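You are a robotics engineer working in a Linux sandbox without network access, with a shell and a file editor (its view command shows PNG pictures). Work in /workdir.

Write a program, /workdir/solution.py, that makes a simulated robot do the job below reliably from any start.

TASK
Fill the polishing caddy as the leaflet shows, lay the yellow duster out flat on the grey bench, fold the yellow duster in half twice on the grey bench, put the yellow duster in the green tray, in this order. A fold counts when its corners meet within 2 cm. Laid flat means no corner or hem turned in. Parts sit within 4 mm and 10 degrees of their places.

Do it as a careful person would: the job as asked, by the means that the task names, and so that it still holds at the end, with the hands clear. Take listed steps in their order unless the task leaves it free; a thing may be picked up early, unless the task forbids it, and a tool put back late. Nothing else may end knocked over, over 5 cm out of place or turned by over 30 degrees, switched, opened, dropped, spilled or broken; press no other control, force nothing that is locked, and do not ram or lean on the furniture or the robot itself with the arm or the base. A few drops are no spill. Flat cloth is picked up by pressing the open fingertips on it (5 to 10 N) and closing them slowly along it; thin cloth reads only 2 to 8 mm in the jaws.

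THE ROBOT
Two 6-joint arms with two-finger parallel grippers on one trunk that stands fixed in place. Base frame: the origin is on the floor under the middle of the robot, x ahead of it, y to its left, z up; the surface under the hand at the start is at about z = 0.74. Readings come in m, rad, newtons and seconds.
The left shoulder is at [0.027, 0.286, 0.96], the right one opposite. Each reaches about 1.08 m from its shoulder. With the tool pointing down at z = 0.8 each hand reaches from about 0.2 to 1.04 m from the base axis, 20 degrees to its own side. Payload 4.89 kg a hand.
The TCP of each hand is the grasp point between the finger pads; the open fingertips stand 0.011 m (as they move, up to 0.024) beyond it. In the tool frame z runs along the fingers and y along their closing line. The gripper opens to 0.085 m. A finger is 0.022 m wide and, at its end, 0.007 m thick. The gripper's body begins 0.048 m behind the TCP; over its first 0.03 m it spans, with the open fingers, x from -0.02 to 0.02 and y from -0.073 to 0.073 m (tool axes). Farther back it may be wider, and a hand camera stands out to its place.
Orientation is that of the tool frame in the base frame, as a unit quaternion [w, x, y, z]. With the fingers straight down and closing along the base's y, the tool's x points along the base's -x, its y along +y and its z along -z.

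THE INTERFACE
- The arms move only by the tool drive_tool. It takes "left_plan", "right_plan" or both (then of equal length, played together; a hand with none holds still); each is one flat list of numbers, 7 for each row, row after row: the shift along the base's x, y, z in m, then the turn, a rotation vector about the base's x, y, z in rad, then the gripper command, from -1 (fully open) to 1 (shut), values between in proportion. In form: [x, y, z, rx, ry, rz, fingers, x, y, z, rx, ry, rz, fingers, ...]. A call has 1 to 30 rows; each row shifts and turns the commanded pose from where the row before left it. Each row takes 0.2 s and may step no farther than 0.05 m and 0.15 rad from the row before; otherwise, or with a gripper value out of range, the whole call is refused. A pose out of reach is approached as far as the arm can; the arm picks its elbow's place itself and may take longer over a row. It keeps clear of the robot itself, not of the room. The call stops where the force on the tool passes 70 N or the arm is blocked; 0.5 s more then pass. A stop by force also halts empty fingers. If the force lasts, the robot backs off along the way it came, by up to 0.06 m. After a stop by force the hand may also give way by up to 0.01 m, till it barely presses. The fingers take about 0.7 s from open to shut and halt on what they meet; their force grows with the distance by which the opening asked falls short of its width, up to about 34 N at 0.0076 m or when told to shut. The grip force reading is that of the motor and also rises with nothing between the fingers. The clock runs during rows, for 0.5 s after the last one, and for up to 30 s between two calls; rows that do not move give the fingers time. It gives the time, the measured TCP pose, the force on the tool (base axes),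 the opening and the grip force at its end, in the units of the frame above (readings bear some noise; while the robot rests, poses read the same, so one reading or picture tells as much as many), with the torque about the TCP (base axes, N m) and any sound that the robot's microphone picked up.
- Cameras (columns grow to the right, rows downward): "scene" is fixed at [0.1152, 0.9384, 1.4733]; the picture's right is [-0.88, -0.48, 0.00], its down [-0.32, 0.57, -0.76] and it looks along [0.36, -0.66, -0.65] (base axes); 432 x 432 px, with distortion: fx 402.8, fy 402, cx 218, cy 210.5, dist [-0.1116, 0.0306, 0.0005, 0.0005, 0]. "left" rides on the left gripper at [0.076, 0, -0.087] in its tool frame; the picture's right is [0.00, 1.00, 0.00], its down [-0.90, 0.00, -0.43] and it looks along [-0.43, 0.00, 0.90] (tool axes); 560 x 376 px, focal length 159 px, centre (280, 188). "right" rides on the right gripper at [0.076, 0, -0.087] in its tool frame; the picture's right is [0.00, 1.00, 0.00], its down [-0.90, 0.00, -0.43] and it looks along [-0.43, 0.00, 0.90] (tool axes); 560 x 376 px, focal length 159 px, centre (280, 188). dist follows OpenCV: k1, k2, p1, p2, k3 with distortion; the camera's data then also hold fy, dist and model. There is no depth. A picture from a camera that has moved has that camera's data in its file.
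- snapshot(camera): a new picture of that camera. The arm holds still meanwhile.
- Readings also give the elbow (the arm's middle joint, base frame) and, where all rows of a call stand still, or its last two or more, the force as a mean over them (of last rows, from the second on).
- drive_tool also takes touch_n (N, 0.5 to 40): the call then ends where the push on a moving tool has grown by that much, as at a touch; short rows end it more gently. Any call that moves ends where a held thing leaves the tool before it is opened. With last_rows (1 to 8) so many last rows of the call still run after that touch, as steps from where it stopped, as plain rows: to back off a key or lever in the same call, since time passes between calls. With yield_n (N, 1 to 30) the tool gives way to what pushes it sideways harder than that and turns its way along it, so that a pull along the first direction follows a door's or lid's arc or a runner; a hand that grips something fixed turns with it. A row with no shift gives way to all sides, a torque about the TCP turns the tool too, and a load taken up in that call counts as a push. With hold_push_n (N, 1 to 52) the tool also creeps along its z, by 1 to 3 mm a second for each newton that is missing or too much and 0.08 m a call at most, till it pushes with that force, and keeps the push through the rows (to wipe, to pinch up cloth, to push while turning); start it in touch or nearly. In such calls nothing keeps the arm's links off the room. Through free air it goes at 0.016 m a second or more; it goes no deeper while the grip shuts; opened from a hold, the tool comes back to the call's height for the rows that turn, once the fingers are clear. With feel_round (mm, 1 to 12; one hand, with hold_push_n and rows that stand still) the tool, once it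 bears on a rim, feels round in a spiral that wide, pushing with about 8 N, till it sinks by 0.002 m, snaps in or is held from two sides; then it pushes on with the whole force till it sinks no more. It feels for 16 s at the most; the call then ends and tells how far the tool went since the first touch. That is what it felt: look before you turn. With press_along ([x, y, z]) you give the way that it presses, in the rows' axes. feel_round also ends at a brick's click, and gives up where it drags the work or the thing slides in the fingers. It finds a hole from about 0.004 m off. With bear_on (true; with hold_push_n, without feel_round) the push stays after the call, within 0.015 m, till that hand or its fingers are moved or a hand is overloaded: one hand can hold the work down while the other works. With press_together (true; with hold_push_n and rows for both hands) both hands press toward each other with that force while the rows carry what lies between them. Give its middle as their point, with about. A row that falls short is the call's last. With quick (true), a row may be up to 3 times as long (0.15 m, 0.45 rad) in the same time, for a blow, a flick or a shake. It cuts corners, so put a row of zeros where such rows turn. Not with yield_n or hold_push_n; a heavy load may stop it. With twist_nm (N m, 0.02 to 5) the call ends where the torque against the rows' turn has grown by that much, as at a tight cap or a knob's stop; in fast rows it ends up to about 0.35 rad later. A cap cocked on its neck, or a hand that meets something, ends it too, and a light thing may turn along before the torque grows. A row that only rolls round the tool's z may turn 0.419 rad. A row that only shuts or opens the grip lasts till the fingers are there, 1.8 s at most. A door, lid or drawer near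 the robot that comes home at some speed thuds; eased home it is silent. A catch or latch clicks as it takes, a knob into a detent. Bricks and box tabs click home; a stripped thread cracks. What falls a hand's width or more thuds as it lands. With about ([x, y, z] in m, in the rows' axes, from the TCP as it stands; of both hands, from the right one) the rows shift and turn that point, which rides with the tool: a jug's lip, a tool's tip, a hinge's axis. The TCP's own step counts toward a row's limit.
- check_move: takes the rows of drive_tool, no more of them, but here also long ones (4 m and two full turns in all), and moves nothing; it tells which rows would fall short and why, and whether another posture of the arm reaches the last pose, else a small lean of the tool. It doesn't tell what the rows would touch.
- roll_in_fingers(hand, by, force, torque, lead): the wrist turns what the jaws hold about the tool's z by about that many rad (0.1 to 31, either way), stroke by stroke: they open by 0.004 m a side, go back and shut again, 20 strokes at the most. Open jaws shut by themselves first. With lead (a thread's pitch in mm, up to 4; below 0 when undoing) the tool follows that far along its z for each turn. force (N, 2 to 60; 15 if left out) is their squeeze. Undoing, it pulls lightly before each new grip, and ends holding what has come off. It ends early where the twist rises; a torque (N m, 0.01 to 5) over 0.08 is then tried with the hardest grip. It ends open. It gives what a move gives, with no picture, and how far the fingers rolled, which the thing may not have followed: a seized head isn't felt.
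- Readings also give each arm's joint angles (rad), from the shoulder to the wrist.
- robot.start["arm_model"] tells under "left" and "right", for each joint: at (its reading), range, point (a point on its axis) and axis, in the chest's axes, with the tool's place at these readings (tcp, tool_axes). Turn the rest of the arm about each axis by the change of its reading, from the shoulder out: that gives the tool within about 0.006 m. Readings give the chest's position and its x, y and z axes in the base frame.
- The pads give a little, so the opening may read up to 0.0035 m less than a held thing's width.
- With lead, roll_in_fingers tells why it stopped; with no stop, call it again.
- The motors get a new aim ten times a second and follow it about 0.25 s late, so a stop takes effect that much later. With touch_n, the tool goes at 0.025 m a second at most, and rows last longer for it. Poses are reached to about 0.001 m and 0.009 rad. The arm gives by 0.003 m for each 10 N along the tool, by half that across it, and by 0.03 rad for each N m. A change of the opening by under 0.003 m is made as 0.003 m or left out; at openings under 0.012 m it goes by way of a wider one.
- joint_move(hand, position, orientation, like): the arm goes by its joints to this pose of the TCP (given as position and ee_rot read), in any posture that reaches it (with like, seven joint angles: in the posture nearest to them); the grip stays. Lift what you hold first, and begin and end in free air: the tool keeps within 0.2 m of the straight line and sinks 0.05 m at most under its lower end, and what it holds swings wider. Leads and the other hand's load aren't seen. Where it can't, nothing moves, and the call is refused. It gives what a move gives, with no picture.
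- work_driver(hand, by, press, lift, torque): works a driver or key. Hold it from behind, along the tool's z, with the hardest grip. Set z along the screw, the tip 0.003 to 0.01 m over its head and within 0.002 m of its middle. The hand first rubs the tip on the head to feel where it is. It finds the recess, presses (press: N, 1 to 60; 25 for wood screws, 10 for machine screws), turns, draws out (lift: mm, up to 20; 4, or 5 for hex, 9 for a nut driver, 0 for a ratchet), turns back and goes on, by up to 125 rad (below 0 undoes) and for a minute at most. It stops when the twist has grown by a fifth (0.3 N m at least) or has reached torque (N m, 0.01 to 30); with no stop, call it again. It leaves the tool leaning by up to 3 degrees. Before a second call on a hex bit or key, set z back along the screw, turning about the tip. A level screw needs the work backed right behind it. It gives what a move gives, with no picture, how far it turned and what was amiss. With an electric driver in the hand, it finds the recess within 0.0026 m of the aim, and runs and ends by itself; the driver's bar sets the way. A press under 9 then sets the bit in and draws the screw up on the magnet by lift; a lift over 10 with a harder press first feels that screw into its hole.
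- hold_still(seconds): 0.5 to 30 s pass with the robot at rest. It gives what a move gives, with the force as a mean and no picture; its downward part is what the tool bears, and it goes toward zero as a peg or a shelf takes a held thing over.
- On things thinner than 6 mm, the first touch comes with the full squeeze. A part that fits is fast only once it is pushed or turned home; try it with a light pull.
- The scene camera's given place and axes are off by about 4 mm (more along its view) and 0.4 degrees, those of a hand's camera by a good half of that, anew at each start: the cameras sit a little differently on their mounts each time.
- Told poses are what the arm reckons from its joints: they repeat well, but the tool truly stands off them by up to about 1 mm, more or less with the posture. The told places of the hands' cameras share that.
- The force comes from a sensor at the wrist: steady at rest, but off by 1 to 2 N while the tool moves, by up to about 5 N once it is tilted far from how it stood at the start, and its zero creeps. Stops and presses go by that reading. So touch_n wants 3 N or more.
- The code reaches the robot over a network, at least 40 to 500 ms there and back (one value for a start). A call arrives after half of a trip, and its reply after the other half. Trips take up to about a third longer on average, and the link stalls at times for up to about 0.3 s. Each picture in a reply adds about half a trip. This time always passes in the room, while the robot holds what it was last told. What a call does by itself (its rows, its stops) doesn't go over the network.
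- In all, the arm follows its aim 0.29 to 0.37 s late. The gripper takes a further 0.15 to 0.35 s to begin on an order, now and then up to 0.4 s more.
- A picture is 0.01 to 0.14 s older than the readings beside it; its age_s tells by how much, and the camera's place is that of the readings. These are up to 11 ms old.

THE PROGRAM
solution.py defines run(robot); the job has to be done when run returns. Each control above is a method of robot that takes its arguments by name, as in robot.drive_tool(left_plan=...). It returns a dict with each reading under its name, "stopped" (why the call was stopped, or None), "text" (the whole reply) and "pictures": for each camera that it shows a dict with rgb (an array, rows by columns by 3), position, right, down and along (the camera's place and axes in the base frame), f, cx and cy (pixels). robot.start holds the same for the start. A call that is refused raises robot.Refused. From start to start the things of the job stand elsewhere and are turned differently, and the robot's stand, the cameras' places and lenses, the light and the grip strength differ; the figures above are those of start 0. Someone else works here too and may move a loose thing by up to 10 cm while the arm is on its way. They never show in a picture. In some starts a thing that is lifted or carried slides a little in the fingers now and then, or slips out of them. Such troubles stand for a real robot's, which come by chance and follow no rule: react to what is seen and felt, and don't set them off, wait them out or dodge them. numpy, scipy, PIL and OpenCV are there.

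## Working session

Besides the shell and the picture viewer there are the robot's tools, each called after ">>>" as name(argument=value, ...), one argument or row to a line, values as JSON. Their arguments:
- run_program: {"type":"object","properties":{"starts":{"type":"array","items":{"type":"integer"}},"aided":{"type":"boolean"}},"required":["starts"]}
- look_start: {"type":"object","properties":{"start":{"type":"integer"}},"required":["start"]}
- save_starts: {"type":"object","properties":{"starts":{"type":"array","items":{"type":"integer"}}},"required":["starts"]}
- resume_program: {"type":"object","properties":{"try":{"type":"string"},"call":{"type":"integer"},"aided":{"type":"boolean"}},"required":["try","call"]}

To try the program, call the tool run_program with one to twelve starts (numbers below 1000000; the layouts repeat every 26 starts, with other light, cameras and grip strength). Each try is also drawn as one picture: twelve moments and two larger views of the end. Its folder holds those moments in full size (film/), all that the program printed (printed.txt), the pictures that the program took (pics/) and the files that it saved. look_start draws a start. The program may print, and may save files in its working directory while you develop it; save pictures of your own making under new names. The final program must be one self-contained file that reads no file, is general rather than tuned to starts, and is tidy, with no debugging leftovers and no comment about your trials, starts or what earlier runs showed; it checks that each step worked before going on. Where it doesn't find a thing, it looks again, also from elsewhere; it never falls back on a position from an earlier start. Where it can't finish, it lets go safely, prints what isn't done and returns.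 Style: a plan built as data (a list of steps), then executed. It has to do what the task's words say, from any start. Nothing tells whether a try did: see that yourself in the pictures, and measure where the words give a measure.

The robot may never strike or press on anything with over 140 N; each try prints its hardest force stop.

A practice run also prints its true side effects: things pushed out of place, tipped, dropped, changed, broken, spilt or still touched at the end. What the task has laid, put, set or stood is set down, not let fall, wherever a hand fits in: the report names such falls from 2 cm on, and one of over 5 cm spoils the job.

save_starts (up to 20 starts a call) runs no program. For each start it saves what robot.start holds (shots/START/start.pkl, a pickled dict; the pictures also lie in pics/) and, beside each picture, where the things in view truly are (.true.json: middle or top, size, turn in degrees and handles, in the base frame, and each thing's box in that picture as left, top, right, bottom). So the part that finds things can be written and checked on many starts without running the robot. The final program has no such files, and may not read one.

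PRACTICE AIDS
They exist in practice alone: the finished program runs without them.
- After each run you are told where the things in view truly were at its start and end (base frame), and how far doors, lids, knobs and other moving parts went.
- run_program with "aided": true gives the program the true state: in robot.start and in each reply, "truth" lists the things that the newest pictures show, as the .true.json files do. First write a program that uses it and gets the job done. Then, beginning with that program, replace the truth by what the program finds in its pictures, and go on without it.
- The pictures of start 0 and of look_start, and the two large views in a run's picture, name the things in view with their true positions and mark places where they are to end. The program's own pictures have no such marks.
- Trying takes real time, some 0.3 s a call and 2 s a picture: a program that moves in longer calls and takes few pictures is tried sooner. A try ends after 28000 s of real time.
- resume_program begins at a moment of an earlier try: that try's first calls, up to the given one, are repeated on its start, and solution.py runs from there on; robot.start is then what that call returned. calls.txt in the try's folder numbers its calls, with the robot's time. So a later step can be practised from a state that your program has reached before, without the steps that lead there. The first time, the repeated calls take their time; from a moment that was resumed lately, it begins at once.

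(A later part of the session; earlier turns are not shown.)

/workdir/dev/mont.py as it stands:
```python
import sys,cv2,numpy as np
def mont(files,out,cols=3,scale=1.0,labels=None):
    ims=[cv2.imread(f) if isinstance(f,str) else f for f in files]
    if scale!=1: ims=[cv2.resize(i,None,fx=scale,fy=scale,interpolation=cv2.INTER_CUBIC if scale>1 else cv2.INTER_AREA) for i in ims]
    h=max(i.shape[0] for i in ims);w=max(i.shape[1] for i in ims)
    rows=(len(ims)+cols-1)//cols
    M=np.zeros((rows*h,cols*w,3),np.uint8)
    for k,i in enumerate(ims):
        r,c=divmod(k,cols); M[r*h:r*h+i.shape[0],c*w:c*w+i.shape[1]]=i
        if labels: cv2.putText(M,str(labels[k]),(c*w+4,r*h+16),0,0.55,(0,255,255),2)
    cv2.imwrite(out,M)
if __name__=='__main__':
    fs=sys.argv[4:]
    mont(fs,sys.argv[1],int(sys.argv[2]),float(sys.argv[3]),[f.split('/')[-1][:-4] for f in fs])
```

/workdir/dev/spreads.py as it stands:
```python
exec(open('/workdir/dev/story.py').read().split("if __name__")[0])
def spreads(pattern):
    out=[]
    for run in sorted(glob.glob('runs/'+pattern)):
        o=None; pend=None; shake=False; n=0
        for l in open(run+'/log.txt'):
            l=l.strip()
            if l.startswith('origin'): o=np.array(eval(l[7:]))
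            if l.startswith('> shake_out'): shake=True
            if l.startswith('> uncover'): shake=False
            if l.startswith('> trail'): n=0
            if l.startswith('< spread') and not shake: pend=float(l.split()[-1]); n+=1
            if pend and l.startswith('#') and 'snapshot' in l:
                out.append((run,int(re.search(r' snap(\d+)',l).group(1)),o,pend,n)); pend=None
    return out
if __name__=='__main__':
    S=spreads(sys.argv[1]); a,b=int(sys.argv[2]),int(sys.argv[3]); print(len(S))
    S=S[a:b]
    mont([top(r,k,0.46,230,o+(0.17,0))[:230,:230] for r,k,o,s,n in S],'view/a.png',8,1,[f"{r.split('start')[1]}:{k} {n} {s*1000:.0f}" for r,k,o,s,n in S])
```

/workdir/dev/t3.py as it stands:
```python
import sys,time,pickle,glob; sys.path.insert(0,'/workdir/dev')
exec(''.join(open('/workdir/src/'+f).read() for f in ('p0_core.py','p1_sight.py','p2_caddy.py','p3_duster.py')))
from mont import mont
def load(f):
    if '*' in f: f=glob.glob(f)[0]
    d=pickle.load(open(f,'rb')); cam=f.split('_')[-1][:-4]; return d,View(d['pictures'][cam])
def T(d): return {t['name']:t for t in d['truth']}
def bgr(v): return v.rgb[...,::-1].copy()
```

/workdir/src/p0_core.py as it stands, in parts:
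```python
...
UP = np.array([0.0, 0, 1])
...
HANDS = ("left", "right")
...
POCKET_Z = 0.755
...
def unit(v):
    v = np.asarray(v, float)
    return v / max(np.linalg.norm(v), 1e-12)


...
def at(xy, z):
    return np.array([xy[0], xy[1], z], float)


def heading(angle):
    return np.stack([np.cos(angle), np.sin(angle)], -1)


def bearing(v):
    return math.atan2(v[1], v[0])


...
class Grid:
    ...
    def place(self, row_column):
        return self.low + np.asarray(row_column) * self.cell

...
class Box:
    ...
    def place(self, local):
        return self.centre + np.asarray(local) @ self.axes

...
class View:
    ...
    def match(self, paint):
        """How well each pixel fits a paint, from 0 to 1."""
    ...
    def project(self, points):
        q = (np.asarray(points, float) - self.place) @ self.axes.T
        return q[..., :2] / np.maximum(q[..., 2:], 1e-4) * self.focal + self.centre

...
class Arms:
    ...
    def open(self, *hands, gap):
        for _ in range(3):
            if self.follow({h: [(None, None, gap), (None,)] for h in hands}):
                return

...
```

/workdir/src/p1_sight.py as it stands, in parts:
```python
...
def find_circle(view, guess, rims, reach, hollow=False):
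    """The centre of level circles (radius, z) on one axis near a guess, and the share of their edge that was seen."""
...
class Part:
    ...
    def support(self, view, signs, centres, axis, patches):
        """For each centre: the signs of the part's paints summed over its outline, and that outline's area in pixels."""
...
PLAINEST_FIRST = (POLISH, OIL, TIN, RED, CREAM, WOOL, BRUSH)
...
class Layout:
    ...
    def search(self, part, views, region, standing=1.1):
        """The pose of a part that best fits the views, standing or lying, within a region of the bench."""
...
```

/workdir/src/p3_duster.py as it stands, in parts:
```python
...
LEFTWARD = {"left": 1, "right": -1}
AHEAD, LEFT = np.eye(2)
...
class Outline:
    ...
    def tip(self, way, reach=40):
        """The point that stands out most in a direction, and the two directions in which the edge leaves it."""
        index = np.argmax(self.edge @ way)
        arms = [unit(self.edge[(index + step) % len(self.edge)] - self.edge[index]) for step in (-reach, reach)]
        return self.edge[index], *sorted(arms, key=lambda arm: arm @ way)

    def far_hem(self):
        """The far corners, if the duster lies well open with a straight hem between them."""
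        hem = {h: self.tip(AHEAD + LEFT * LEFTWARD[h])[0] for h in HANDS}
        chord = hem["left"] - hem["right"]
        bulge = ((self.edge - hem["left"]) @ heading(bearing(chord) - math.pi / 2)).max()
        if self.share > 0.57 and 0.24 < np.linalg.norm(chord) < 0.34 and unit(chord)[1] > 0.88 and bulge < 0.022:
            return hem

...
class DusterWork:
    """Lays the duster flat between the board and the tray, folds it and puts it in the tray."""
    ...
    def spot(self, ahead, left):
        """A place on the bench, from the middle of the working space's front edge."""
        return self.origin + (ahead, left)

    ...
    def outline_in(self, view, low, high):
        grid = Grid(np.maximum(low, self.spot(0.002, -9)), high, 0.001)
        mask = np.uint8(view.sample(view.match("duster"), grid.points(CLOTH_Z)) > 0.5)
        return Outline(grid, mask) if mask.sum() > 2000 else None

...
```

View /workdir/view/a.png

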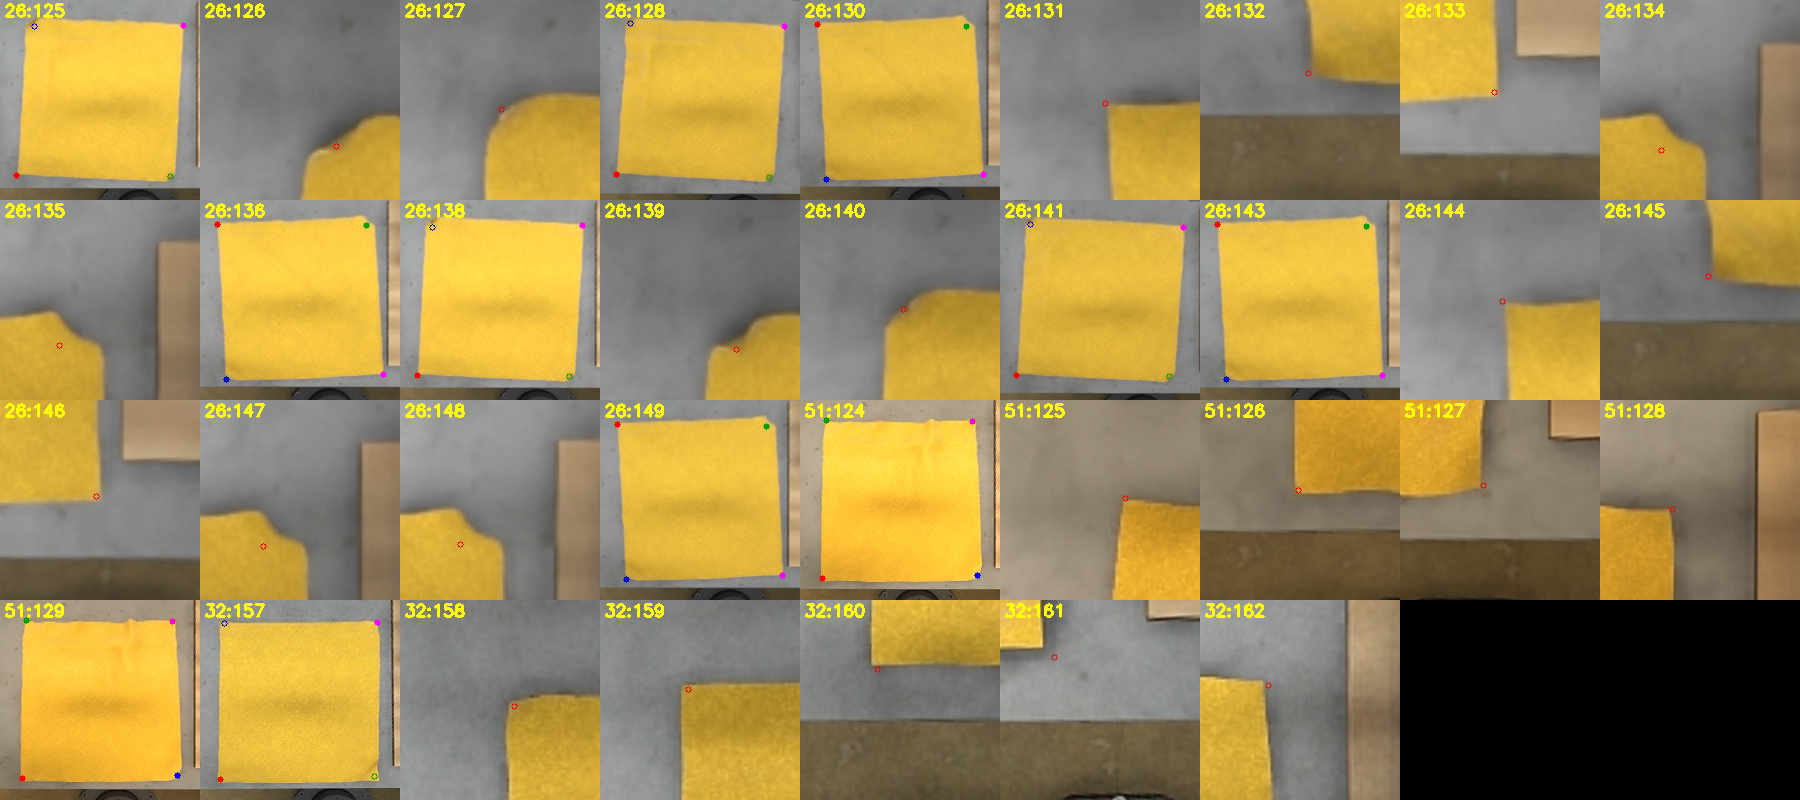

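```bash
cd /workdir; grep -n "" runs/065_start35/log.txt | awk '/advance steel/{f=1} f{print; n++} n>32{exit}' | cut -c1-330; echo; grep -n "^   " runs/065_start39/log.txt | awk '/> check/{f=1} f{print; n++} n>40{exit}' | cut -c1-150; grep -n "cream" runs/065_start39/log.txt | head -20 | cut -c1-150
```

```text
299:   > check
306:   > is_seated polish bottle
309:   < is_seated True
310:   > is_seated oil bottle
313:   < is_seated True
314:   > is_seated wax tin
317:   < is_seated True
318:   > is_seated red pot
321:   < is_seated True
322:   > is_seated cream pot
325:   < is_seated False
326:   > is_seated steel wool
329:   < is_seated True
330:   > is_seated brush
333:   < is_seated True
406:   !! check  the cream pot is not in its pocket
409:   > find_space
413:   origin [0.4454, 0.0956]
414:   > find_tray
419:   < find_tray [0.7201, 0.4558] 5.2 true ([0.719, 0.455, 0.751], 6.0)
420:   > lay_flat
421:   > outline
424:   > outline_in
425:   < outline_in box [0.6684, 0.1071] 0.258 [0.1748, 0.1596] share 0.2 gaps [41, 8, 11, 27] hem False
426:   < outline box [0.6684, 0.1071] 0.258 [0.1748, 0.1596] share 0.2 gaps [41, 8, 11, 27] hem False
427:   > uncover_hem
428:   > take_tip
429:   > outline
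432:   > outline_in
433:   < outline_in box [0.6682, 0.1074] 0.261 [0.1748, 0.1602] share 0.2 gaps [41, 8, 12, 26] hem False
434:   < outline box [0.6682, 0.1074] 0.261 [0.1748, 0.1602] share 0.2 gaps [41, 8, 12, 26] hem False
435:   > pinch
440:   < pinch True 0.004 0.0853
441:   > trail
444:   > hanging_length
447:   < hanging_length 0.3376
448:   > hanging_length
451:   < hanging_length 0.3596
452:   > hanging_length
455:   < hanging_length 0.3176
456:   > hanging_length
106:   > advance ('cream pot', [0.636, -0.264, 0.771], [0.06, 0.04, 1.0], 0.43)
109:   > take ('cream pot', [0.636, -0.264, 0.771], [0.06, 0.04, 1.0], 0.43)
116:   > insert ('cream pot', [0.635, -0.264, 0.77], [0.0, 0.0, 1.0], 1.0)
123:   > is_seated cream pot
322:   > is_seated cream pot
406:   !! check  the cream pot is not in its pocket
```

```bash
cd /workdir; grep -n "" runs/065_start35/log.txt | awk "/advance \('steel/{f=1} f{print; n++} n>40{exit}" | cut -c1-380; echo; sed -n 322,345p runs/065_start39/log.txt | cut -c1-200;  cat runs/065_start35/printed.txt runs/065_start39/printed.txt
```

```text
32:   > advance ('steel wool', [0.547, -0.021, 0.773], [-0.02, -0.02, 1.0], 0.46)
33:#32 t=53.7 real=103 drive_tool {'right_plan': 12} right:p=[0.6679, 0.0075, 0.8994] F=[0.4, 0.7, 0.3] gap=0.0851 gf=0.1
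34:#33 t= real=104 snapshot {'camera': 'right'}  snap015
35:   > take ('steel wool', [0.547, -0.021, 0.773], [-0.02, -0.02, 1.0], 0.46)
36:#34 t=56.1 real=108 drive_tool {'right_plan': 8} right:p=[0.6125, 0.0183, 0.9007] F=[0.6, 0.6, 0.2] gap=0.0579 gf=0.1
37:#35 t= real=109 snapshot {'camera': 'right'}  snap016
38:#36 t=57.7 real=111 drive_tool {'right_plan': 4} right:p=[0.5467, -0.0225, 0.8312] F=[0.7, 0.9, 0.2] gap=0.0579 gf=0.0
39:#37 t=59.8 real=114 drive_tool {'right_plan': 1, 'touch_n': 5} right:p=[0.5469, -0.0214, 0.7965] F=[0.4, 0.5, 0.5] gap=0.0579 gf=0.1
40:#38 t=61.8 real=118 drive_tool {'right_plan': 2} right:p=[0.5469, -0.0214, 0.7965] F=[0.3, 0.7, 0.3] gap=0.0416 gf=21.4
41:   < take [0.547, -0.022, 0.773] 1.0
42:   > insert ('steel wool', [0.547, -0.022, 0.773], [0.0, 0.0, 1.0], 1.0)
43:#39 t=62.7 real=120 drive_tool {'right_plan': 1} right:p=[0.5468, -0.0214, 0.8396] F=[0.8, 0.9, -0.5] gap=0.0416 gf=21.5
44:#40 t=65.7 real=125 drive_tool {'right_plan': 9} right:p=[0.666, -0.0674, 0.8391] F=[0.7, -0.2, 1.9] gap=0.0413 gf=21.2
45:#41 t=66.8 real=128 drive_tool {'right_plan': 1, 'touch_n': 4} right:p=[0.6658, -0.0671, 0.8387] F=[0.6, 1.2, -0.3] gap=0.0413 gf=21.9 STOP stopped in row 1 (right hand): the force on the tool changed by as much as was asked; the commanded pose now l
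46:#42 t=67.8 real=130 drive_tool {'right_plan': 1, 'touch_n': 4} right:p=[0.6658, -0.0675, 0.8382] F=[0.9, 1.5, 0.2] gap=0.0416 gf=21.9 STOP stopped in row 1 (right hand): the force on the tool changed by as much as was asked; the commanded pose now l
47:#43 t=84.3 real=162 drive_tool {'right_plan': 3, 'hold_push_n': 8, 'feel_round': 4} right:p=[0.6613, -0.0626, 0.8313] F=[0.2, 1.0, 1.3] gap=0.0413 gf=21.0 STOP stopped in row 3 (right hand): it sank and bears again, or is held from two sides; the commanded pose is now t TEXT the right tool went since the first touch: [-0.0049, 0.0044, -0.0066]
48:#44 t=85.6 real=165 drive_tool {'right_plan': 2} right:p=[0.6615, -0.063, 0.9229] F=[0.4, 1.6, 0.1] gap=0.0304 gf=0.9 STOP stopped in row 2 (right hand): the held thing left the tool; the commanded pose is now the measured one
49:#45 t=86.7 real=167 drive_tool {'right_plan': 2} right:p=[0.6672, 0.0077, 0.9221] F=[1.2, 0.4, -0.2] gap=0.0 gf=17.6
50:#46 t= real=168 snapshot {'camera': 'right'}  snap017
51:#47 t=88.3 real=170 drive_tool {'right_plan': 4} right:p=[0.6639, -0.0758, 0.8393] F=[0.4, 0.5, 0.7] gap=0.0 gf=18.0
52:#48 t=89.5 real=171 drive_tool {'right_plan': 1, 'touch_n': 4} right:p=[0.6633, -0.0738, 0.8253] F=[0.4, 0.9, 0.5] gap=0.0 gf=18.0
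53:#49 t=91.3 real=174 drive_tool {'right_plan': 1, 'touch_n': 4} right:p=[0.6637, -0.0742, 0.7963] F=[0.3, 0.7, -0.1] gap=0.0 gf=17.7
54:#50 t=93.2 real=176 drive_tool {'right_plan': 2} right:p=[0.6636, -0.0743, 0.7964] F=[0.7, 0.5, -0.5] gap=0.052 gf=0.2
55:#51 t=94.4 real=177 drive_tool {'right_plan': 3} right:p=[0.6635, -0.0746, 0.9002] F=[0.6, 0.7, -0.1] gap=0.052 gf=0.1
56:   > is_seated steel wool
57:#52 t=95.5 real=178 drive_tool {'right_plan': 2} right:p=[0.667, 0.0069, 0.8998] F=[0.9, 1.0, 0.0] gap=0.052 gf=0.1
58:#53 t= real=180 snapshot {'camera': 'right'}  snap018
59:   < is_seated False
60:   < advance False
61:#54 t=98.7 real=183 drive_tool {'right_plan': 12} right:p=[0.6425, -0.0819, 1.0699] F=[0.6, 0.8, -0.4] gap=0.0851 gf=0.1
62:#55 t= real=184 snapshot {'camera': 'right'}  snap019
63:#56 t=100.3 real=186 drive_tool {'right_plan': 4} right:p=[0.5632, 0.0487, 0.9992] F=[0.9, 0.8, 0.3] gap=0.0851 gf=0.0
64:#57 t= real=187 snapshot {'camera': 'right'}  snap020
65:#58 t=102.3 real=189 drive_tool {'right_plan': 6} right:p=[0.5639, -0.2118, 1.0006] F=[0.8, 1.1, 0.1] gap=0.0851 gf=0.1
66:#59 t= real=191 snapshot {'camera': 'right'}  snap021
67:#60 t=108.8 real=202 drive_tool {'right_plan': 4} right:p=[0.6413, -0.0809, 1.0699] F=[0.2, 0.9, 0.1] gap=0.0851 gf=0.0
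68:#61 t= real=204 snapshot {'camera': 'right'}  snap022
69:#62 t=110.6 real=206 drive_tool {'right_plan': 5} right:p=[0.621, 0.1375, 0.9993] F=[0.6, 0.7, 0.3] gap=0.0851 gf=0.0
70:#63 t= real=207 snapshot {'camera': 'right'}  snap023
71:#64 t=113.4 real=211 drive_tool {'right_plan': 10} right:p=[0.6213, -0.3023, 1.0007] F=[0.0, 1.1, 0.1] gap=0.0851 gf=0.0
72:#65 t= real=212 snapshot {'camera': 'right'}  snap024

   > is_seated cream pot
#251 t=392.2 real=686 drive_tool {'right_plan': 1} right:p=[0.7922, -0.3199, 0.9001] F=[0.0, 0.5, -0.1] gap=0.0853 gf=0.0
#252 t= real=687 snapshot {'camera': 'right'}  snap078
   < is_seated False
   > is_seated steel wool
#253 t=393.7 real=688 drive_tool {'right_plan': 3} right:p=[0.7916, -0.2189, 0.8996] F=[-0.4, 0.0, 0.2] gap=0.0853 gf=0.1
#254 t= real=689 snapshot {'camera': 'right'}  snap079
   < is_seated True
   > is_seated brush
#255 t=395.2 real=691 drive_tool {'right_plan': 3} right:p=[0.8536, -0.2989, 0.9012] F=[-0.1, 0.3, 0.0] gap=0.0853 gf=0.1
#256 t= real=692 snapshot {'camera': 'right'}  snap080
   < is_seated True
#257 t=397.6 real=695 drive_tool {'right_plan': 6} right:p=[0.6922, -0.2293, 1.0694] F=[-0.1, 0.0, -0.2] gap=0.0853 gf=0.1
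#258 t= real=695 snapshot {'camera': 'right'}  snap081
#259 t=399.2 real=697 drive_tool {'right_plan': 4} right:p=[0.6125, -0.0987, 1.0001] F=[0.1, 0.0, 0.3] gap=0.0853 gf=0.0
#260 t= real=698 snapshot {'camera': 'right'}  snap082
#261 t=401.4 real=700 drive_tool {'right_plan': 6} right:p=[0.6121, -0.3598, 1.0002] F=[0.2, 0.3, 0.4] gap=0.0853 gf=0.2
#262 t= real=701 snapshot {'camera': 'right'}  snap083
#263 t=404.6 real=705 drive_tool {'right_plan': 4} right:p=[0.6928, -0.2282, 1.0699] F=[-0.1, 0.1, 0.2] gap=0.0853 gf=0.1
#264 t= real=706 snapshot {'camera': 'right'}  snap084
#265 t=407.4 real=709 drive_tool {'right_plan': 5} right:p=[0.6733, -0.0105, 1.0004] F=[-0.2, -0.2, 0.1] gap=0.0853 gf=0.1
#266 t= real=709 snapshot {'camera': 'right'}  snap085
#267 t=411.1 real=713 drive_tool {'right_plan': 10} right:p=[0.6734, -0.4484, 1.0003] F=[0.0, 0.2, -0.2] gap=0.0853 gf=0.1
#268 t= real=714 snapshot {'camera': 'right'}  snap086
put the steel wool in the caddy: the steel wool is not in its pocket
red pot: stopped in row 4 (right hand): the held thing left the tool; the commanded pose is now the measured one; trying again
check the caddy: the steel wool is not in its pocket
lay_flat t 840 [310, 314, 315, 318]
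fold_once t 875 [4, 9]
fold_again t 902 17
straighten FAILED t 919 16
even out the folded duster: the corners do not meet
lay_flat t 1330 [309, 310, 316, 317]
fold_once t 1361 [3, 11]
fold_again t 1392 15
straighten t 1410 16
put_in_tray t 1439 15
Not done: put the steel wool in the caddy; check the caddy.
end t 1465 real 3656
red pot: stopped in row 3 (right hand): the held thing left the tool; the commanded pose is now the measured one; trying again
check the caddy: the cream pot is not in its pocket
lay_flat t 708 [313, 315, 318, 319]
fold_once t 742 [4, 5]
fold_again t 773 10
straighten t 791 12
put_in_tray t 819 26
Not done: check the caddy.
end t 826 real 1777
```

```bash
cd /workdir; python - <<'EOF'
exec(open('/workdir/dev/t3.py').read())
ims=[];lab=[]
for r,k in (('35',16),('35',17),('35',18),('35',19),('39',78),('39',81)):
    d,v=load(f'runs/065_start{r}/snap{k:03d}*'); ims.append(bgr(v)); lab.append(f'{r}:{k}')
    t=T(d); print(r,k,d.get('time'),t.get('steel wool roll'),t.get('cream touch-up pot') if r=='39' else '')
mont(ims,'view/a.png',3,1,lab)
EOF
grep -n "is_seated cream" -A3 runs/065_start39/log.txt | cut -c1-160 | head -12; grep -n "held thing left" -B8 -A6 runs/065_start39/log.txt runs/065_start35/log.txt | cut -c1-250 | tail -48
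```

```text
35 16 56.1 {'name': 'steel wool roll', 'centre': [0.546, -0.021, 0.773], 'size': [0.042, 0.042, 0.048], 'yaw': 90.0, 'tilt': 0, 'foot_top_z': [0.749, 0.797]} 
35 17 86.7 {'name': 'steel wool roll', 'centre': [0.915, -0.18, 0.761], 'size': [0.042, 0.042, 0.048], 'yaw': 146.0, 'tilt': 90, 'foot_top_z': [0.738, 0.784]} 
35 18 95.5 {'name': 'steel wool roll', 'centre': [1.169, -0.352, 0.761], 'size': [0.042, 0.042, 0.048], 'yaw': 154.0, 'tilt': 90, 'foot_top_z': [0.732, 0.791]} 
35 19 98.7 {'name': 'steel wool roll', 'centre': [1.169, -0.352, 0.761], 'size': [0.042, 0.042, 0.048], 'yaw': 154.0, 'tilt': 90, 'foot_top_z': [0.732, 0.791]} 
39 78 392.2 {'name': 'steel wool roll', 'centre': [0.718, -0.219, 0.779], 'size': [0.042, 0.042, 0.048], 'yaw': -89.0, 'tilt': 0, 'foot_top_z': [0.755, 0.803]} {'name': 'cream touch-up pot', 'centre': [0.718, -0.321, 0.775], 'size': [0.032, 0.032, 0.041], 'yaw': 62.0, 'tilt': 0, 'foot_top_z': [0.755, 0.796]}
39 81 397.6 {'name': 'steel wool roll', 'centre': [0.718, -0.219, 0.779], 'size': [0.042, 0.042, 0.048], 'yaw': -89.0, 'tilt': 0, 'foot_top_z': [0.755, 0.803]} {'name': 'cream touch-up pot', 'centre': [0.718, -0.321, 0.775], 'size': [0.032, 0.032, 0.041], 'yaw': 62.0, 'tilt': 0, 'foot_top_z': [0.755, 0.796]}
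123:   > is_seated cream pot
124-#104 t=168.8 real=322 drive_tool {'right_plan': 2} right:p=[0.715, -0.2425, 0.9] F=[0.4, -0.3, -0.1] gap=0.0425 gf=0.1
125-#105 t= real=324 snapshot {'camera': 'right'}  snap032
126-   < is_seated True
--
322:   > is_seated cream pot
323-#251 t=392.2 real=686 drive_tool {'right_plan': 1} right:p=[0.7922, -0.3199, 0.9001] F=[0.0, 0.5, -0.1] gap=0.0853 gf=0.0
324-#252 t= real=687 snapshot {'camera': 'right'}  snap078
325-   < is_seated False
runs/065_start39/log.txt-140-#116 t=186.7 real=360 drive_tool {'right_plan': 4} right:p=[0.5594, -0.3448, 0.8311] F=[0.4, 0.0, 0.2] gap=0.0482 gf=0.0
runs/065_start39/log.txt-141-#117 t=188.8 real=363 drive_tool {'right_plan': 1, 'touch_n': 5} right:p=[0.5595, -0.3453, 0.7953] F=[0.1, 0.0, 0.4] gap=0.0482 gf=0.2
runs/065_start39/log.txt-142-#118 t=190.4 real=366 drive_tool {'right_plan': 2} right:p=[0.5595, -0.3453, 0.7954] F=[0.2, 0.0, 1.0] gap=0.032 gf=32.5
runs/065_start39/log.txt-143-   < take [0.559, -0.345, 0.77] 1.0
runs/065_start39/log.txt-144-   > insert ('red pot', [0.559, -0.345, 0.77], [0.0, 0.0, 1.0], 1.0)
runs/065_start39/log.txt:145:#119 t=191.7 real=369 drive_tool {'right_plan': 3} right:p=[0.5599, -0.3453, 0.9222] F=[0.2, 0.1, -0.4] gap=0.0 gf=21.7 STOP stopped in row 3 (right hand): the held thing left the tool; the commanded pose is now the measu
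runs/065_start39/log.txt:146:   !! insert  stopped in row 3 (right hand): the held thing left the tool; the commanded pose is now the measured one
runs/065_start39/log.txt:147:   !! advance  stopped in row 3 (right hand): the held thing left the tool; the commanded pose is now the measured one
runs/065_start39/log.txt-148-   > let_go red pot
runs/065_start39/log.txt-149-#120 t=192.7 real=370 drive_tool {'left_plan': 1} left:p=[0.5001, 0.5003, 1.0497] F=[0.1, 0.0, 0.2] gap=0.0853 gf=0.1
runs/065_start39/log.txt-150-#121 t=193.6 real=371 drive_tool {'right_plan': 1} right:p=[0.5595, -0.3451, 0.9502] F=[0.4, 0.1, 0.1] gap=0.0 gf=21.9
runs/065_start39/log.txt-151-#122 t=195.2 real=374 drive_tool {'right_plan': 1} right:p=[0.5596, -0.345, 0.9503] F=[0.6, -0.1, -0.1] gap=0.0853 gf=0.2
runs/065_start39/log.txt-152-#123 t=198.1 real=378 drive_tool {'right_plan': 11} right:p=[0.6922, -0.2285, 1.0705] F=[-0.1, -0.1, 0.0] gap=0.0853 gf=0.1
runs/065_start39/log.txt-153-#124 t= real=380 snapshot {'camera': 'right'}  snap038
--
runs/065_start35/log.txt-40-#38 t=61.8 real=118 drive_tool {'right_plan': 2} right:p=[0.5469, -0.0214, 0.7965] F=[0.3, 0.7, 0.3] gap=0.0416 gf=21.4
runs/065_start35/log.txt-41-   < take [0.547, -0.022, 0.773] 1.0
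runs/065_start35/log.txt-42-   > insert ('steel wool', [0.547, -0.022, 0.773], [0.0, 0.0, 1.0], 1.0)
runs/065_start35/log.txt-43-#39 t=62.7 real=120 drive_tool {'right_plan': 1} right:p=[0.5468, -0.0214, 0.8396] F=[0.8, 0.9, -0.5] gap=0.0416 gf=21.5
runs/065_start35/log.txt-44-#40 t=65.7 real=125 drive_tool {'right_plan': 9} right:p=[0.666, -0.0674, 0.8391] F=[0.7, -0.2, 1.9] gap=0.0413 gf=21.2
runs/065_start35/log.txt-45-#41 t=66.8 real=128 drive_tool {'right_plan': 1, 'touch_n': 4} right:p=[0.6658, -0.0671, 0.8387] F=[0.6, 1.2, -0.3] gap=0.0413 gf=21.9 STOP stopped in row 1 (right hand): the force on the tool changed by as much as was ask
runs/065_start35/log.txt-46-#42 t=67.8 real=130 drive_tool {'right_plan': 1, 'touch_n': 4} right:p=[0.6658, -0.0675, 0.8382] F=[0.9, 1.5, 0.2] gap=0.0416 gf=21.9 STOP stopped in row 1 (right hand): the force on the tool changed by as much as was aske
runs/065_start35/log.txt-47-#43 t=84.3 real=162 drive_tool {'right_plan': 3, 'hold_push_n': 8, 'feel_round': 4} right:p=[0.6613, -0.0626, 0.8313] F=[0.2, 1.0, 1.3] gap=0.0413 gf=21.0 STOP stopped in row 3 (right hand): it sank and bears again, or is 
runs/065_start35/log.txt:48:#44 t=85.6 real=165 drive_tool {'right_plan': 2} right:p=[0.6615, -0.063, 0.9229] F=[0.4, 1.6, 0.1] gap=0.0304 gf=0.9 STOP stopped in row 2 (right hand): the held thing left the tool; the commanded pose is now the measured
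runs/065_start35/log.txt-49-#45 t=86.7 real=167 drive_tool {'right_plan': 2} right:p=[0.6672, 0.0077, 0.9221] F=[1.2, 0.4, -0.2] gap=0.0 gf=17.6
runs/065_start35/log.txt-50-#46 t= real=168 snapshot {'camera': 'right'}  snap017
runs/065_start35/log.txt-51-#47 t=88.3 real=170 drive_tool {'right_plan': 4} right:p=[0.6639, -0.0758, 0.8393] F=[0.4, 0.5, 0.7] gap=0.0 gf=18.0
runs/065_start35/log.txt-52-#48 t=89.5 real=171 drive_tool {'right_plan': 1, 'touch_n': 4} right:p=[0.6633, -0.0738, 0.8253] F=[0.4, 0.9, 0.5] gap=0.0 gf=18.0
runs/065_start35/log.txt-53-#49 t=91.3 real=174 drive_tool {'right_plan': 1, 'touch_n': 4} right:p=[0.6637, -0.0742, 0.7963] F=[0.3, 0.7, -0.1] gap=0.0 gf=17.7
runs/065_start35/log.txt-54-#50 t=93.2 real=176 drive_tool {'right_plan': 2} right:p=[0.6636, -0.0743, 0.7964] F=[0.7, 0.5, -0.5] gap=0.052 gf=0.2
--
runs/065_start35/log.txt-222-#195 t=337.4 real=579 drive_tool {'right_plan': 5} right:p=[0.4535, -0.0401, 0.9005] F=[1.1, 0.6, 0.4] gap=0.0483 gf=0.0
runs/065_start35/log.txt-223-#196 t= real=580 snapshot {'camera': 'right'}  snap074
runs/065_start35/log.txt-224-#197 t=339.0 real=582 drive_tool {'right_plan': 4} right:p=[0.4546, -0.115, 0.8303] F=[0.2, 0.5, 0.5] gap=0.0483 gf=0.1
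runs/065_start35/log.txt-225-#198 t=341.0 real=584 drive_tool {'right_plan': 1, 'touch_n': 5} right:p=[0.4548, -0.1138, 0.7961] F=[1.1, 0.3, 1.0] gap=0.0483 gf=0.1
runs/065_start35/log.txt-226-#199 t=342.7 real=586 drive_tool {'right_plan': 2} right:p=[0.4549, -0.1138, 0.7962] F=[0.8, 0.2, 1.5] gap=0.032 gf=21.5
runs/065_start35/log.txt-227-   < take [0.455, -0.114, 0.77] 1.0
runs/065_start35/log.txt-228-   > insert ('red pot', [0.455, -0.114, 0.77], [0.0, 0.0, 1.0], 1.0)
runs/065_start35/log.txt-229-#200 t=344.1 real=589 drive_tool {'right_plan': 3} right:p=[0.4552, -0.1136, 0.9115] F=[0.8, 0.9, -0.7] gap=0.032 gf=22.2
runs/065_start35/log.txt:230:#201 t=345.3 real=591 drive_tool {'right_plan': 7} right:p=[0.5817, -0.1239, 0.9109] F=[0.6, 0.5, 0.5] gap=0.0 gf=15.5 STOP stopped in row 4 (right hand): the held thing left the tool; the commanded pose is now the measur
runs/065_start35/log.txt:231:   !! insert  stopped in row 4 (right hand): the held thing left the tool; the commanded pose is now the measured one
runs/065_start35/log.txt:232:   !! advance  stopped in row 4 (right hand): the held thing left the tool; the commanded pose is now the measured one
runs/065_start35/log.txt-233-   > let_go red pot
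runs/065_start35/log.txt-234-#202 t=346.1 real=592 drive_tool {'left_plan': 1} left:p=[0.4999, 0.5003, 1.05] F=[0.9, 0.7, -0.3] gap=0.0851 gf=0.2
runs/065_start35/log.txt-235-#203 t=347.0 real=593 drive_tool {'right_plan': 1} right:p=[0.5821, -0.1239, 0.9502] F=[1.0, 0.8, -0.5] gap=0.0 gf=16.3
runs/065_start35/log.txt-236-#204 t=348.4 real=595 drive_tool {'right_plan': 1} right:p=[0.5819, -0.1239, 0.9497] F=[0.7, 1.4, 0.3] gap=0.0848 gf=0.1
runs/065_start35/log.txt-237-#205 t=351.5 real=597 drive_tool {'right_plan': 12} right:p=[0.6419, -0.0811, 1.0699] F=[0.7, 0.4, -0.5] gap=0.0848 gf=0.1
runs/065_start35/log.txt-238-#206 t= real=598 snapshot {'camera': 'right'}  snap075
```

View /workdir/view/a.png

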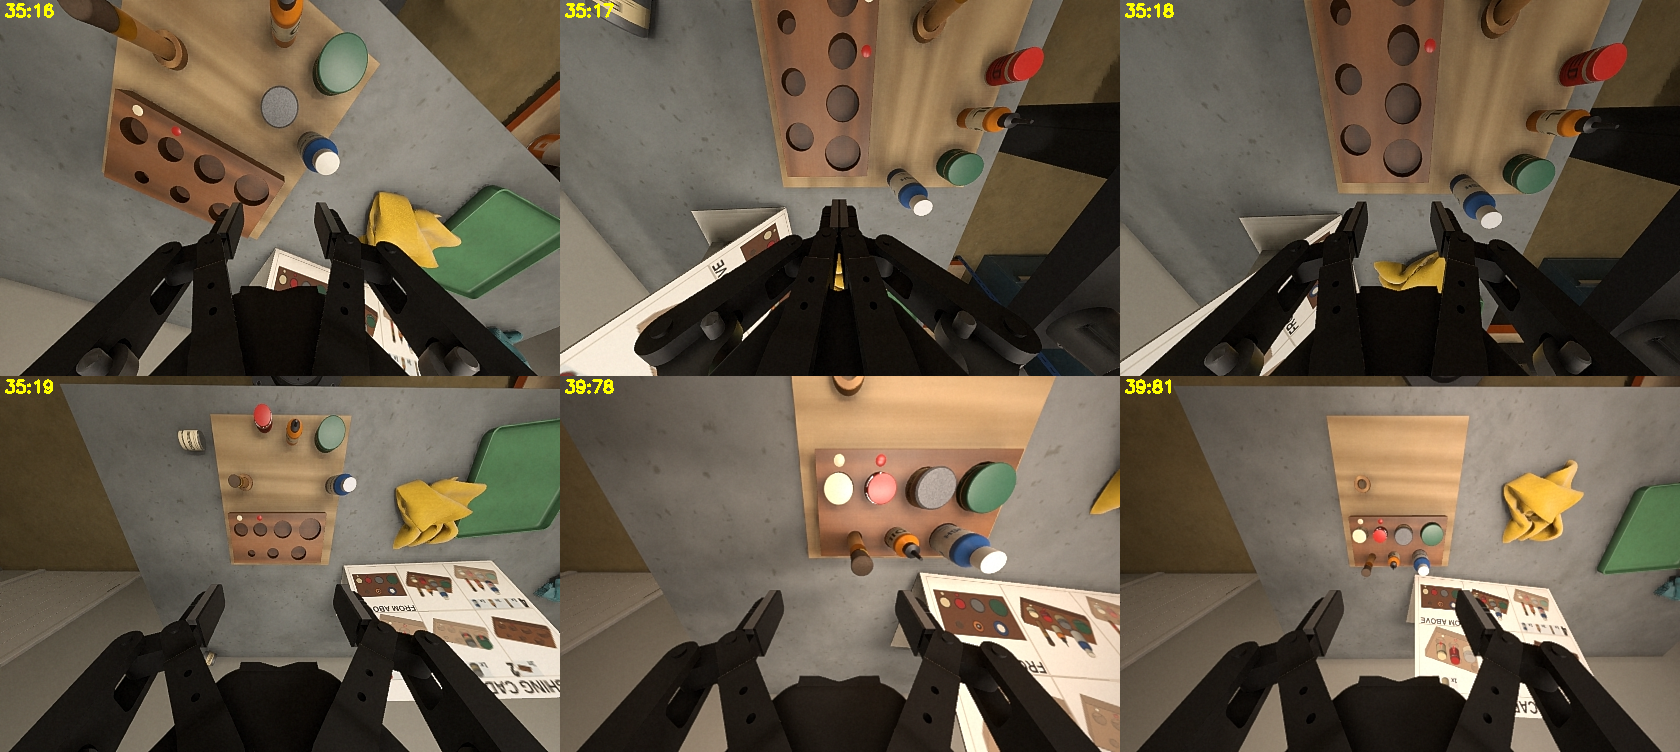

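```bash
cd /workdir; cat > dev/t_seat.py <<'EOF'
exec(open('/workdir/dev/t3.py').read())
import re
NAMES={'wax tin':'green wax tin','steel wool':'steel wool roll','red pot':'red touch-up pot','cream pot':'cream touch-up pot','polish bottle':'blue polish bottle','oil bottle':'orange oil bottle','brush':'round dusting brush'}
P={p.name:p for p in PLAINEST_FIRST}
rows=collections.defaultdict(list)
for run in sorted(glob.glob('runs/'+sys.argv[1])):
    part=None
    for l in open(run+'/log.txt'):
        l=l.strip()
        if l.startswith('> is_seated'): part=P[l[12:]]
        elif part and 'snapshot' in l:
            d,v=load(f"{run}/snap{re.search(r' snap(\d+)',l).group(1)}*"); t=T(d).get(NAMES[part.name])
            if t and abs(t['centre'][2]-POCKET_Z-part.height/2)<0.003 and t['tilt']<10 and np.linalg.norm(np.array(t['centre'][:2])-v.place[:2])<0.02:
                c=np.array(t['centre']); centre,share=find_circle(v,c,part.rims+(0,POCKET_Z),0.008)
                signs=np.vstack([v.match(p) for p in part.paints]); shown,area=part.support(v,signs,at(centre,c[2])[None],UP,part.fine)
                px=v.project(at(centre,POCKET_Z+part.height)).round().astype(int); tone=v.tone[px[1]-4:px[1]+5,px[0]-4:px[0]+5].reshape(-1,3).mean(0)
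                rows[part.name].append((round(float(shown[0]/area[0]),2),round(float(share),2),run[-2:],tone.round(2).tolist(),v.rgb[px[1],px[0]].tolist()))
            part=None
for n,r in rows.items():
    r.sort(); print(n,len(r),'min share',min(x[1] for x in r))
    for x in r[:5]: print('   ',x[:3],np.round(x[3],2),x[4])
EOF
python dev/t_seat.py '065_*'
```

```text
steel wool 22 min share 0.73
    (0.87, 0.73, '32') [ 0.   -0.03  0.28] [138, 137, 140]
    (0.87, 0.98, '26') [ 0.01 -0.04  0.41] [140, 145, 146]
    (0.88, 0.98, '39') [ 0.01 -0.04  0.39] [152, 140, 131]
    (0.91, 0.98, '43') [ 0.01 -0.05  0.39] [133, 129, 127]
    (0.91, 1.0, '45') [-0.01 -0.04  0.36] [141, 129, 118]
wax tin 24 min share 0.62
    (0.91, 0.88, '32') [-0.12  0.05  0.14] [109, 124, 116]
    (0.94, 0.94, '32') [-0.19  0.07  0.1 ] [125, 151, 137]
    (0.97, 0.75, '45') [-0.15  0.06  0.03] [121, 127, 106]
    (0.98, 0.79, '35') [-0.15  0.07  0.05] [105, 117, 101]
    (0.98, 0.79, '51') [-0.1   0.05  0.12] [142, 151, 127]
cream pot 24 min share 0.94
    (0.32, 1.0, '39') [-0.08  0.01  0.84] [255, 255, 228]
    (0.85, 0.96, '47') [ 0.01 -0.02  0.73] [250, 246, 236]
    (0.92, 0.98, '41') [-0.03  0.02  0.8 ] [243, 242, 235]
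    (0.92, 0.98, '51') [-0.03  0.03  0.85] [254, 252, 216]
    (0.98, 0.98, '48') [-0.01  0.06  0.8 ] [254, 249, 212]
red pot 24 min share 0.71
    (0.93, 0.81, '51') [ 0.51 -0.    0.73] [255, 153, 133]
    (0.94, 0.73, '47') [ 0.43 -0.01  0.47] [193, 128, 121]
    (0.96, 0.79, '32') [ 0.48 -0.01  0.51] [171, 110, 111]
    (0.98, 0.77, '32') [ 0.65 -0.01  0.77] [238, 127, 125]
    (0.98, 0.77, '51') [ 0.42 -0.01  0.45] [206, 134, 118]
brush 24 min share 0.79
    (0.83, 0.83, '39') [0.18 0.16 0.1 ] [122, 91, 69]
    (0.86, 0.85, '51') [0.19 0.17 0.1 ] [115, 90, 65]
    (0.86, 0.88, '43') [0.19 0.15 0.09] [98, 78, 60]
    (0.9, 0.81, '49') [0.19 0.16 0.07] [116, 94, 78]
    (0.9, 0.85, '26') [0.18 0.15 0.07] [110, 93, 77]
oil bottle 24 min share 0.92
    (0.84, 1.0, '45') [ 0.04 -0.   -0.37] [128, 116, 106]
    (0.86, 0.99, '45') [ 0.05  0.01 -0.72] [89, 81, 72]
    (0.88, 0.96, '32') [ 0.07  0.01 -0.82] [71, 71, 70]
    (0.88, 0.99, '32') [ 0.06 -0.01 -0.61] [103, 103, 102]
    (0.93, 0.98, '26') [ 0.07 -0.01 -0.5 ] [112, 113, 114]
polish bottle 24 min share 0.98
    (0.62, 1.0, '45') [0.01 0.02 0.34] [180, 164, 142]
    (0.63, 1.0, '32') [0.04 0.05 0.39] [171, 164, 153]
    (0.64, 1.0, '45') [-0.04 -0.02  0.77] [246, 232, 210]
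    (0.65, 1.0, '32') [0.04 0.01 0.74] [222, 217, 208]
    (0.69, 0.99, '35') [0.03 0.04 0.42] [165, 153, 137]
```

```bash
cd /workdir; grep -n "" runs/065_start43/log.txt | awk '/snap094/{f=1} f{print; n++} n>36{exit}' | cut -c1-420; grep -n "99\.\|STOP" runs/065_start47/log.txt | grep -v "as much as was asked" | cut -c1-500 | tail -5
```

```text
466:#322 t= real=1207 snapshot {'camera': 'left'}  snap094 open=0.6 top=0.779 own=[[0.58, 0.029, 0.741], [0.601, 0.34, 0.741], [0.474, 0.298, 0.742], [0.416, 0.061, 0.75]]
467:   > outline_in
468:   < outline_in box [0.4958, 0.1918] -0.064 [0.1963, 0.3137] share 0.553 gaps [6, 19, 29, 7] hem False
469:   < outline box [0.4958, 0.1918] -0.064 [0.1963, 0.3137] share 0.553 gaps [6, 19, 29, 7] hem False
470:#323 t=556.1 real=1214 drive_tool {'right_plan': 5} right:p=[0.4185, 0.0773, 0.7776] F=[-0.6, 0.8, 1.6] gap=0.0024 gf=28.7
471:   > pinch
472:#324 t=559.2 real=1222 drive_tool {'left_plan': 12} left:p=[0.5518, 0.048, 0.778] F=[-1.1, 0.3, -0.2] gap=0.04 gf=0.2
473:#325 t=560.8 real=1227 drive_tool {'left_plan': 1, 'touch_n': 4} left:p=[0.552, 0.0478, 0.7643] F=[-1.0, 0.3, 2.0] gap=0.04 gf=0.2 STOP stopped in row 1 (left hand): the force on the tool changed by as much as was asked; the commanded pose now li
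474:#326 t=568.7 real=1251 drive_tool {'left_plan': 7, 'hold_push_n': 7} left:p=[0.5522, 0.0472, 0.7657] F=[-2.7, 0.5, 6.7] gap=0.0035 gf=3.0
475:#327 t=570.8 real=1259 drive_tool {'left_plan': 7} left:p=[0.5515, 0.0479, 0.7762] F=[-0.8, -0.1, -1.4] gap=0.0024 gf=29.3
476:   < pinch True 0.0024 0.0024
477:#328 t=572.5 real=1265 drive_tool {'right_plan': 2} right:p=[0.4181, 0.0776, 0.7775] F=[-0.7, 0.6, 1.4] gap=0.0405 gf=0.1
478:#329 t=574.2 real=1271 drive_tool {'right_plan': 7} right:p=[0.3956, 0.0824, 0.8613] F=[-0.3, 0.0, 0.8] gap=0.0405 gf=0.1
479:#330 t=575.0 real=1273 drive_tool {'right_plan': 2} right:p=[0.3957, 0.0825, 0.8635] F=[-0.7, 0.2, 0.5] gap=0.0405 gf=0.0
480:#331 t=576.5 real=1278 drive_tool {'right_plan': 12} right:p=[0.3957, 0.0825, 0.8634] F=[-0.5, 0.4, 0.6] gap=0.0851 gf=0.1
481:   !! uncover_hem  the right hand fell short of its aim
482:   !! lay_flat  the right hand fell short of its aim
483:   = lay_flat FAILED 0.56 0.78 [135, 167, 260, 286, 307, 349] [[56, -149, 4], [92, 156, -9], [-38, 121, -8], [-109, -128, 12]]
484:   > let_go
485:#332 t=578.2 real=1284 drive_tool {'right_plan': 2} right:p=[0.3957, 0.0825, 0.8634] F=[-0.5, 0.4, 0.6] gap=0.0405 gf=0.1
486:#333 t=579.1 real=1287 drive_tool {'right_plan': 2} right:p=[0.3957, 0.0825, 0.8634] F=[-0.2, 0.2, 0.7] gap=0.0405 gf=0.0
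487:#334 t=580.6 real=1293 drive_tool {'right_plan': 12} right:p=[0.3957, 0.0825, 0.8634] F=[-0.2, 0.2, 0.7] gap=0.0847 gf=0.0
488:   !! let_go  the right hand fell short of its aim
489:   > find_space
490:#335 t=581.4 real=1296 drive_tool {'right_plan': 2} right:p=[0.3957, 0.0825, 0.8634] F=[-0.6, 0.1, 0.7] gap=0.0847 gf=0.0
491:#336 t=582.3 real=1300 drive_tool {'right_plan': 12} right:p=[0.3957, 0.0825, 0.8634] F=[-0.4, 0.4, 0.7] gap=0.0847 gf=0.0
492:   !! find_space  the right hand fell short of its aim
493:   > let_go
494:#337 t=584.0 real=1305 drive_tool {'right_plan': 2} right:p=[0.3957, 0.0825, 0.8634] F=[-0.4, 0.2, 0.7] gap=0.04 gf=0.0
495:#338 t=584.9 real=1308 drive_tool {'right_plan': 2} right:p=[0.3958, 0.0825, 0.8634] F=[-0.4, 0.4, 0.7] gap=0.04 gf=0.0
496:#339 t=586.4 real=1312 drive_tool {'right_plan': 12} right:p=[0.3957, 0.0825, 0.8634] F=[-0.3, 0.4, 0.7] gap=0.0847 gf=0.1
497:   !! let_go  the right hand fell short of its aim
498:   > find_space
499:#340 t=587.2 real=1314 drive_tool {'right_plan': 2} right:p=[0.3957, 0.0825, 0.8634] F=[-0.3, 0.4, 0.8] gap=0.0847 gf=0.0
500:#341 t=588.1 real=1317 drive_tool {'right_plan': 12} right:p=[0.3957, 0.0825, 0.8634] F=[-0.4, 0.3, 0.6] gap=0.0847 gf=0.1
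501:   !! find_space  the right hand fell short of its aim
502:   > let_go
968:#582 t=1203.4 real=3709 drive_tool {'right_plan': 2} right:p=[0.3738, 0.0854, 0.9095] F=[-1.9, -0.4, -10.3] gap=0.0843 gf=0.2 STOP stopped in row 2 (left hand): the arm was blocked (forearm on the other arm); the commanded pose is now the me TEXT the left forearm leant on something, up to 101 N | hardest press of base, trunk or arm so far: 82 N | stops so far: 5, the hardest at 99 N
969:#583 t=1204.8 real=3715 drive_tool {'right_plan': 12} right:p=[0.3744, 0.079, 0.9086] F=[-2.9, -2.8, -4.0] gap=0.0849 gf=0.0 STOP stopped in row 2 (left hand): the arm was blocked (forearm on the other arm); the commanded pose is now the me TEXT the left forearm leant on something, up to 68 N | hardest press of base, trunk or arm so far: 82 N | stops so far: 6, the hardest at 99 N
973:#585 t=1207.5 real=3725 drive_tool {'right_plan': 1} right:p=[0.3737, 0.0808, 0.9091] F=[-0.7, 0.1, -1.0] gap=0.04 gf=0.2 STOP stopped in row 1 (left hand): the arm was blocked (arm near the other arm); the commanded pose is now the meas TEXT hardest press of base, trunk or arm so far: 82 N | stops so far: 7, the hardest at 99 N
978:#588 t=1211.0 real=3737 drive_tool {'right_plan': 12} right:p=[0.3746, 0.0796, 0.9091] F=[-0.2, 0.3, -0.8] gap=0.0853 gf=0.1 STOP stopped in row 1 (left hand): the arm was blocked (forearm on the other arm); the commanded pose is now the me TEXT hardest press of base, trunk or arm so far: 82 N | stops so far: 8, the hardest at 99 N
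986:#592 t=1216.7 real=3758 drive_tool {'left_plan': 4} left:p=[0.5745, 0.0626, 0.8213] F=[-0.8, -0.9, 0.1] gap=0.0019 gf=27.0 STOP stopped in row 3 (right hand): the force on the tool passed its limit at 70 N (the readings are from after the TEXT the left forearm leant on something, up to 23 N | hardest press of base, trunk or arm so far: 82 N | stops so far: 9, the hardest at 99 N
```

```bash
cd /workdir; cat > dev/t_broad.py <<'EOF'
exec(open('/workdir/dev/spreads.py').read().split("if __name__")[0])
S=spreads(sys.argv[1])
for r,k,o,s,n in S:
    d,v=load(f'{r}/snap{k:03d}*'); W=DusterWork(None,None); W.origin=o
    sh=W.outline_in(v,W.spot(0,-0.42),W.spot(0.375,0.42))
    if not sh: print(r[-2:],k,'none'); continue
    own=np.array(T(d)['yellow duster']['own_corners'])[:,:2]
    hem={h:sh.tip(AHEAD+LEFT*LEFTWARD[h])[0] for h in HANDS}; chord=hem['left']-hem['right']
    bulge=((sh.edge-hem['left'])@heading(bearing(chord)-math.pi/2)).max()
    dd=[np.linalg.norm(own-hem[h],axis=1) for h in HANDS]
    minx=min(hem[h][0]-o[0] for h in HANDS)
    broad=sh.share>0.33 and 0.19<np.linalg.norm(chord)<0.36 and unit(chord)[1]>0.8 and bulge<0.06 and minx>0.11
    print(r[-2:],k,n,'share %.2f chord %3.0f cos %.2f bulge %3.0f minx %3.0f'%(sh.share,np.linalg.norm(chord)*1000,unit(chord)[1],bulge*1000,minx*1000),'HEM' if sh.far_hem() else 'broad' if broad else '-',[(int(x.argmin()),round(x.min()*1000)) for x in dd],'apex',round((sh.tip(AHEAD)[0][0]-o[0])*1000),round(1000*np.linalg.norm(own-sh.tip(AHEAD)[0],axis=1).min()))
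EOF
python dev/t_broad.py '065_*' | sort -k14,14 -s
```

```text
Traceback (most recent call last):
  File "/workdir/dev/t_broad.py", line 1, in <module>
    exec(open('/workdir/dev/spreads.py').read().split("if __name__")[0])
    ~~~~^^^^^^^^^^^^^^^^^^^^^^^^^^^^^^^^^^^^^^^^^^^^^^^^^^^^^^^^^^^^^^^^
  File "<string>", line 1
    exec(open('/workdir/dev/story.py').read().split("
                                                    ^
SyntaxError: unterminated string literal (detected at line 1)
```

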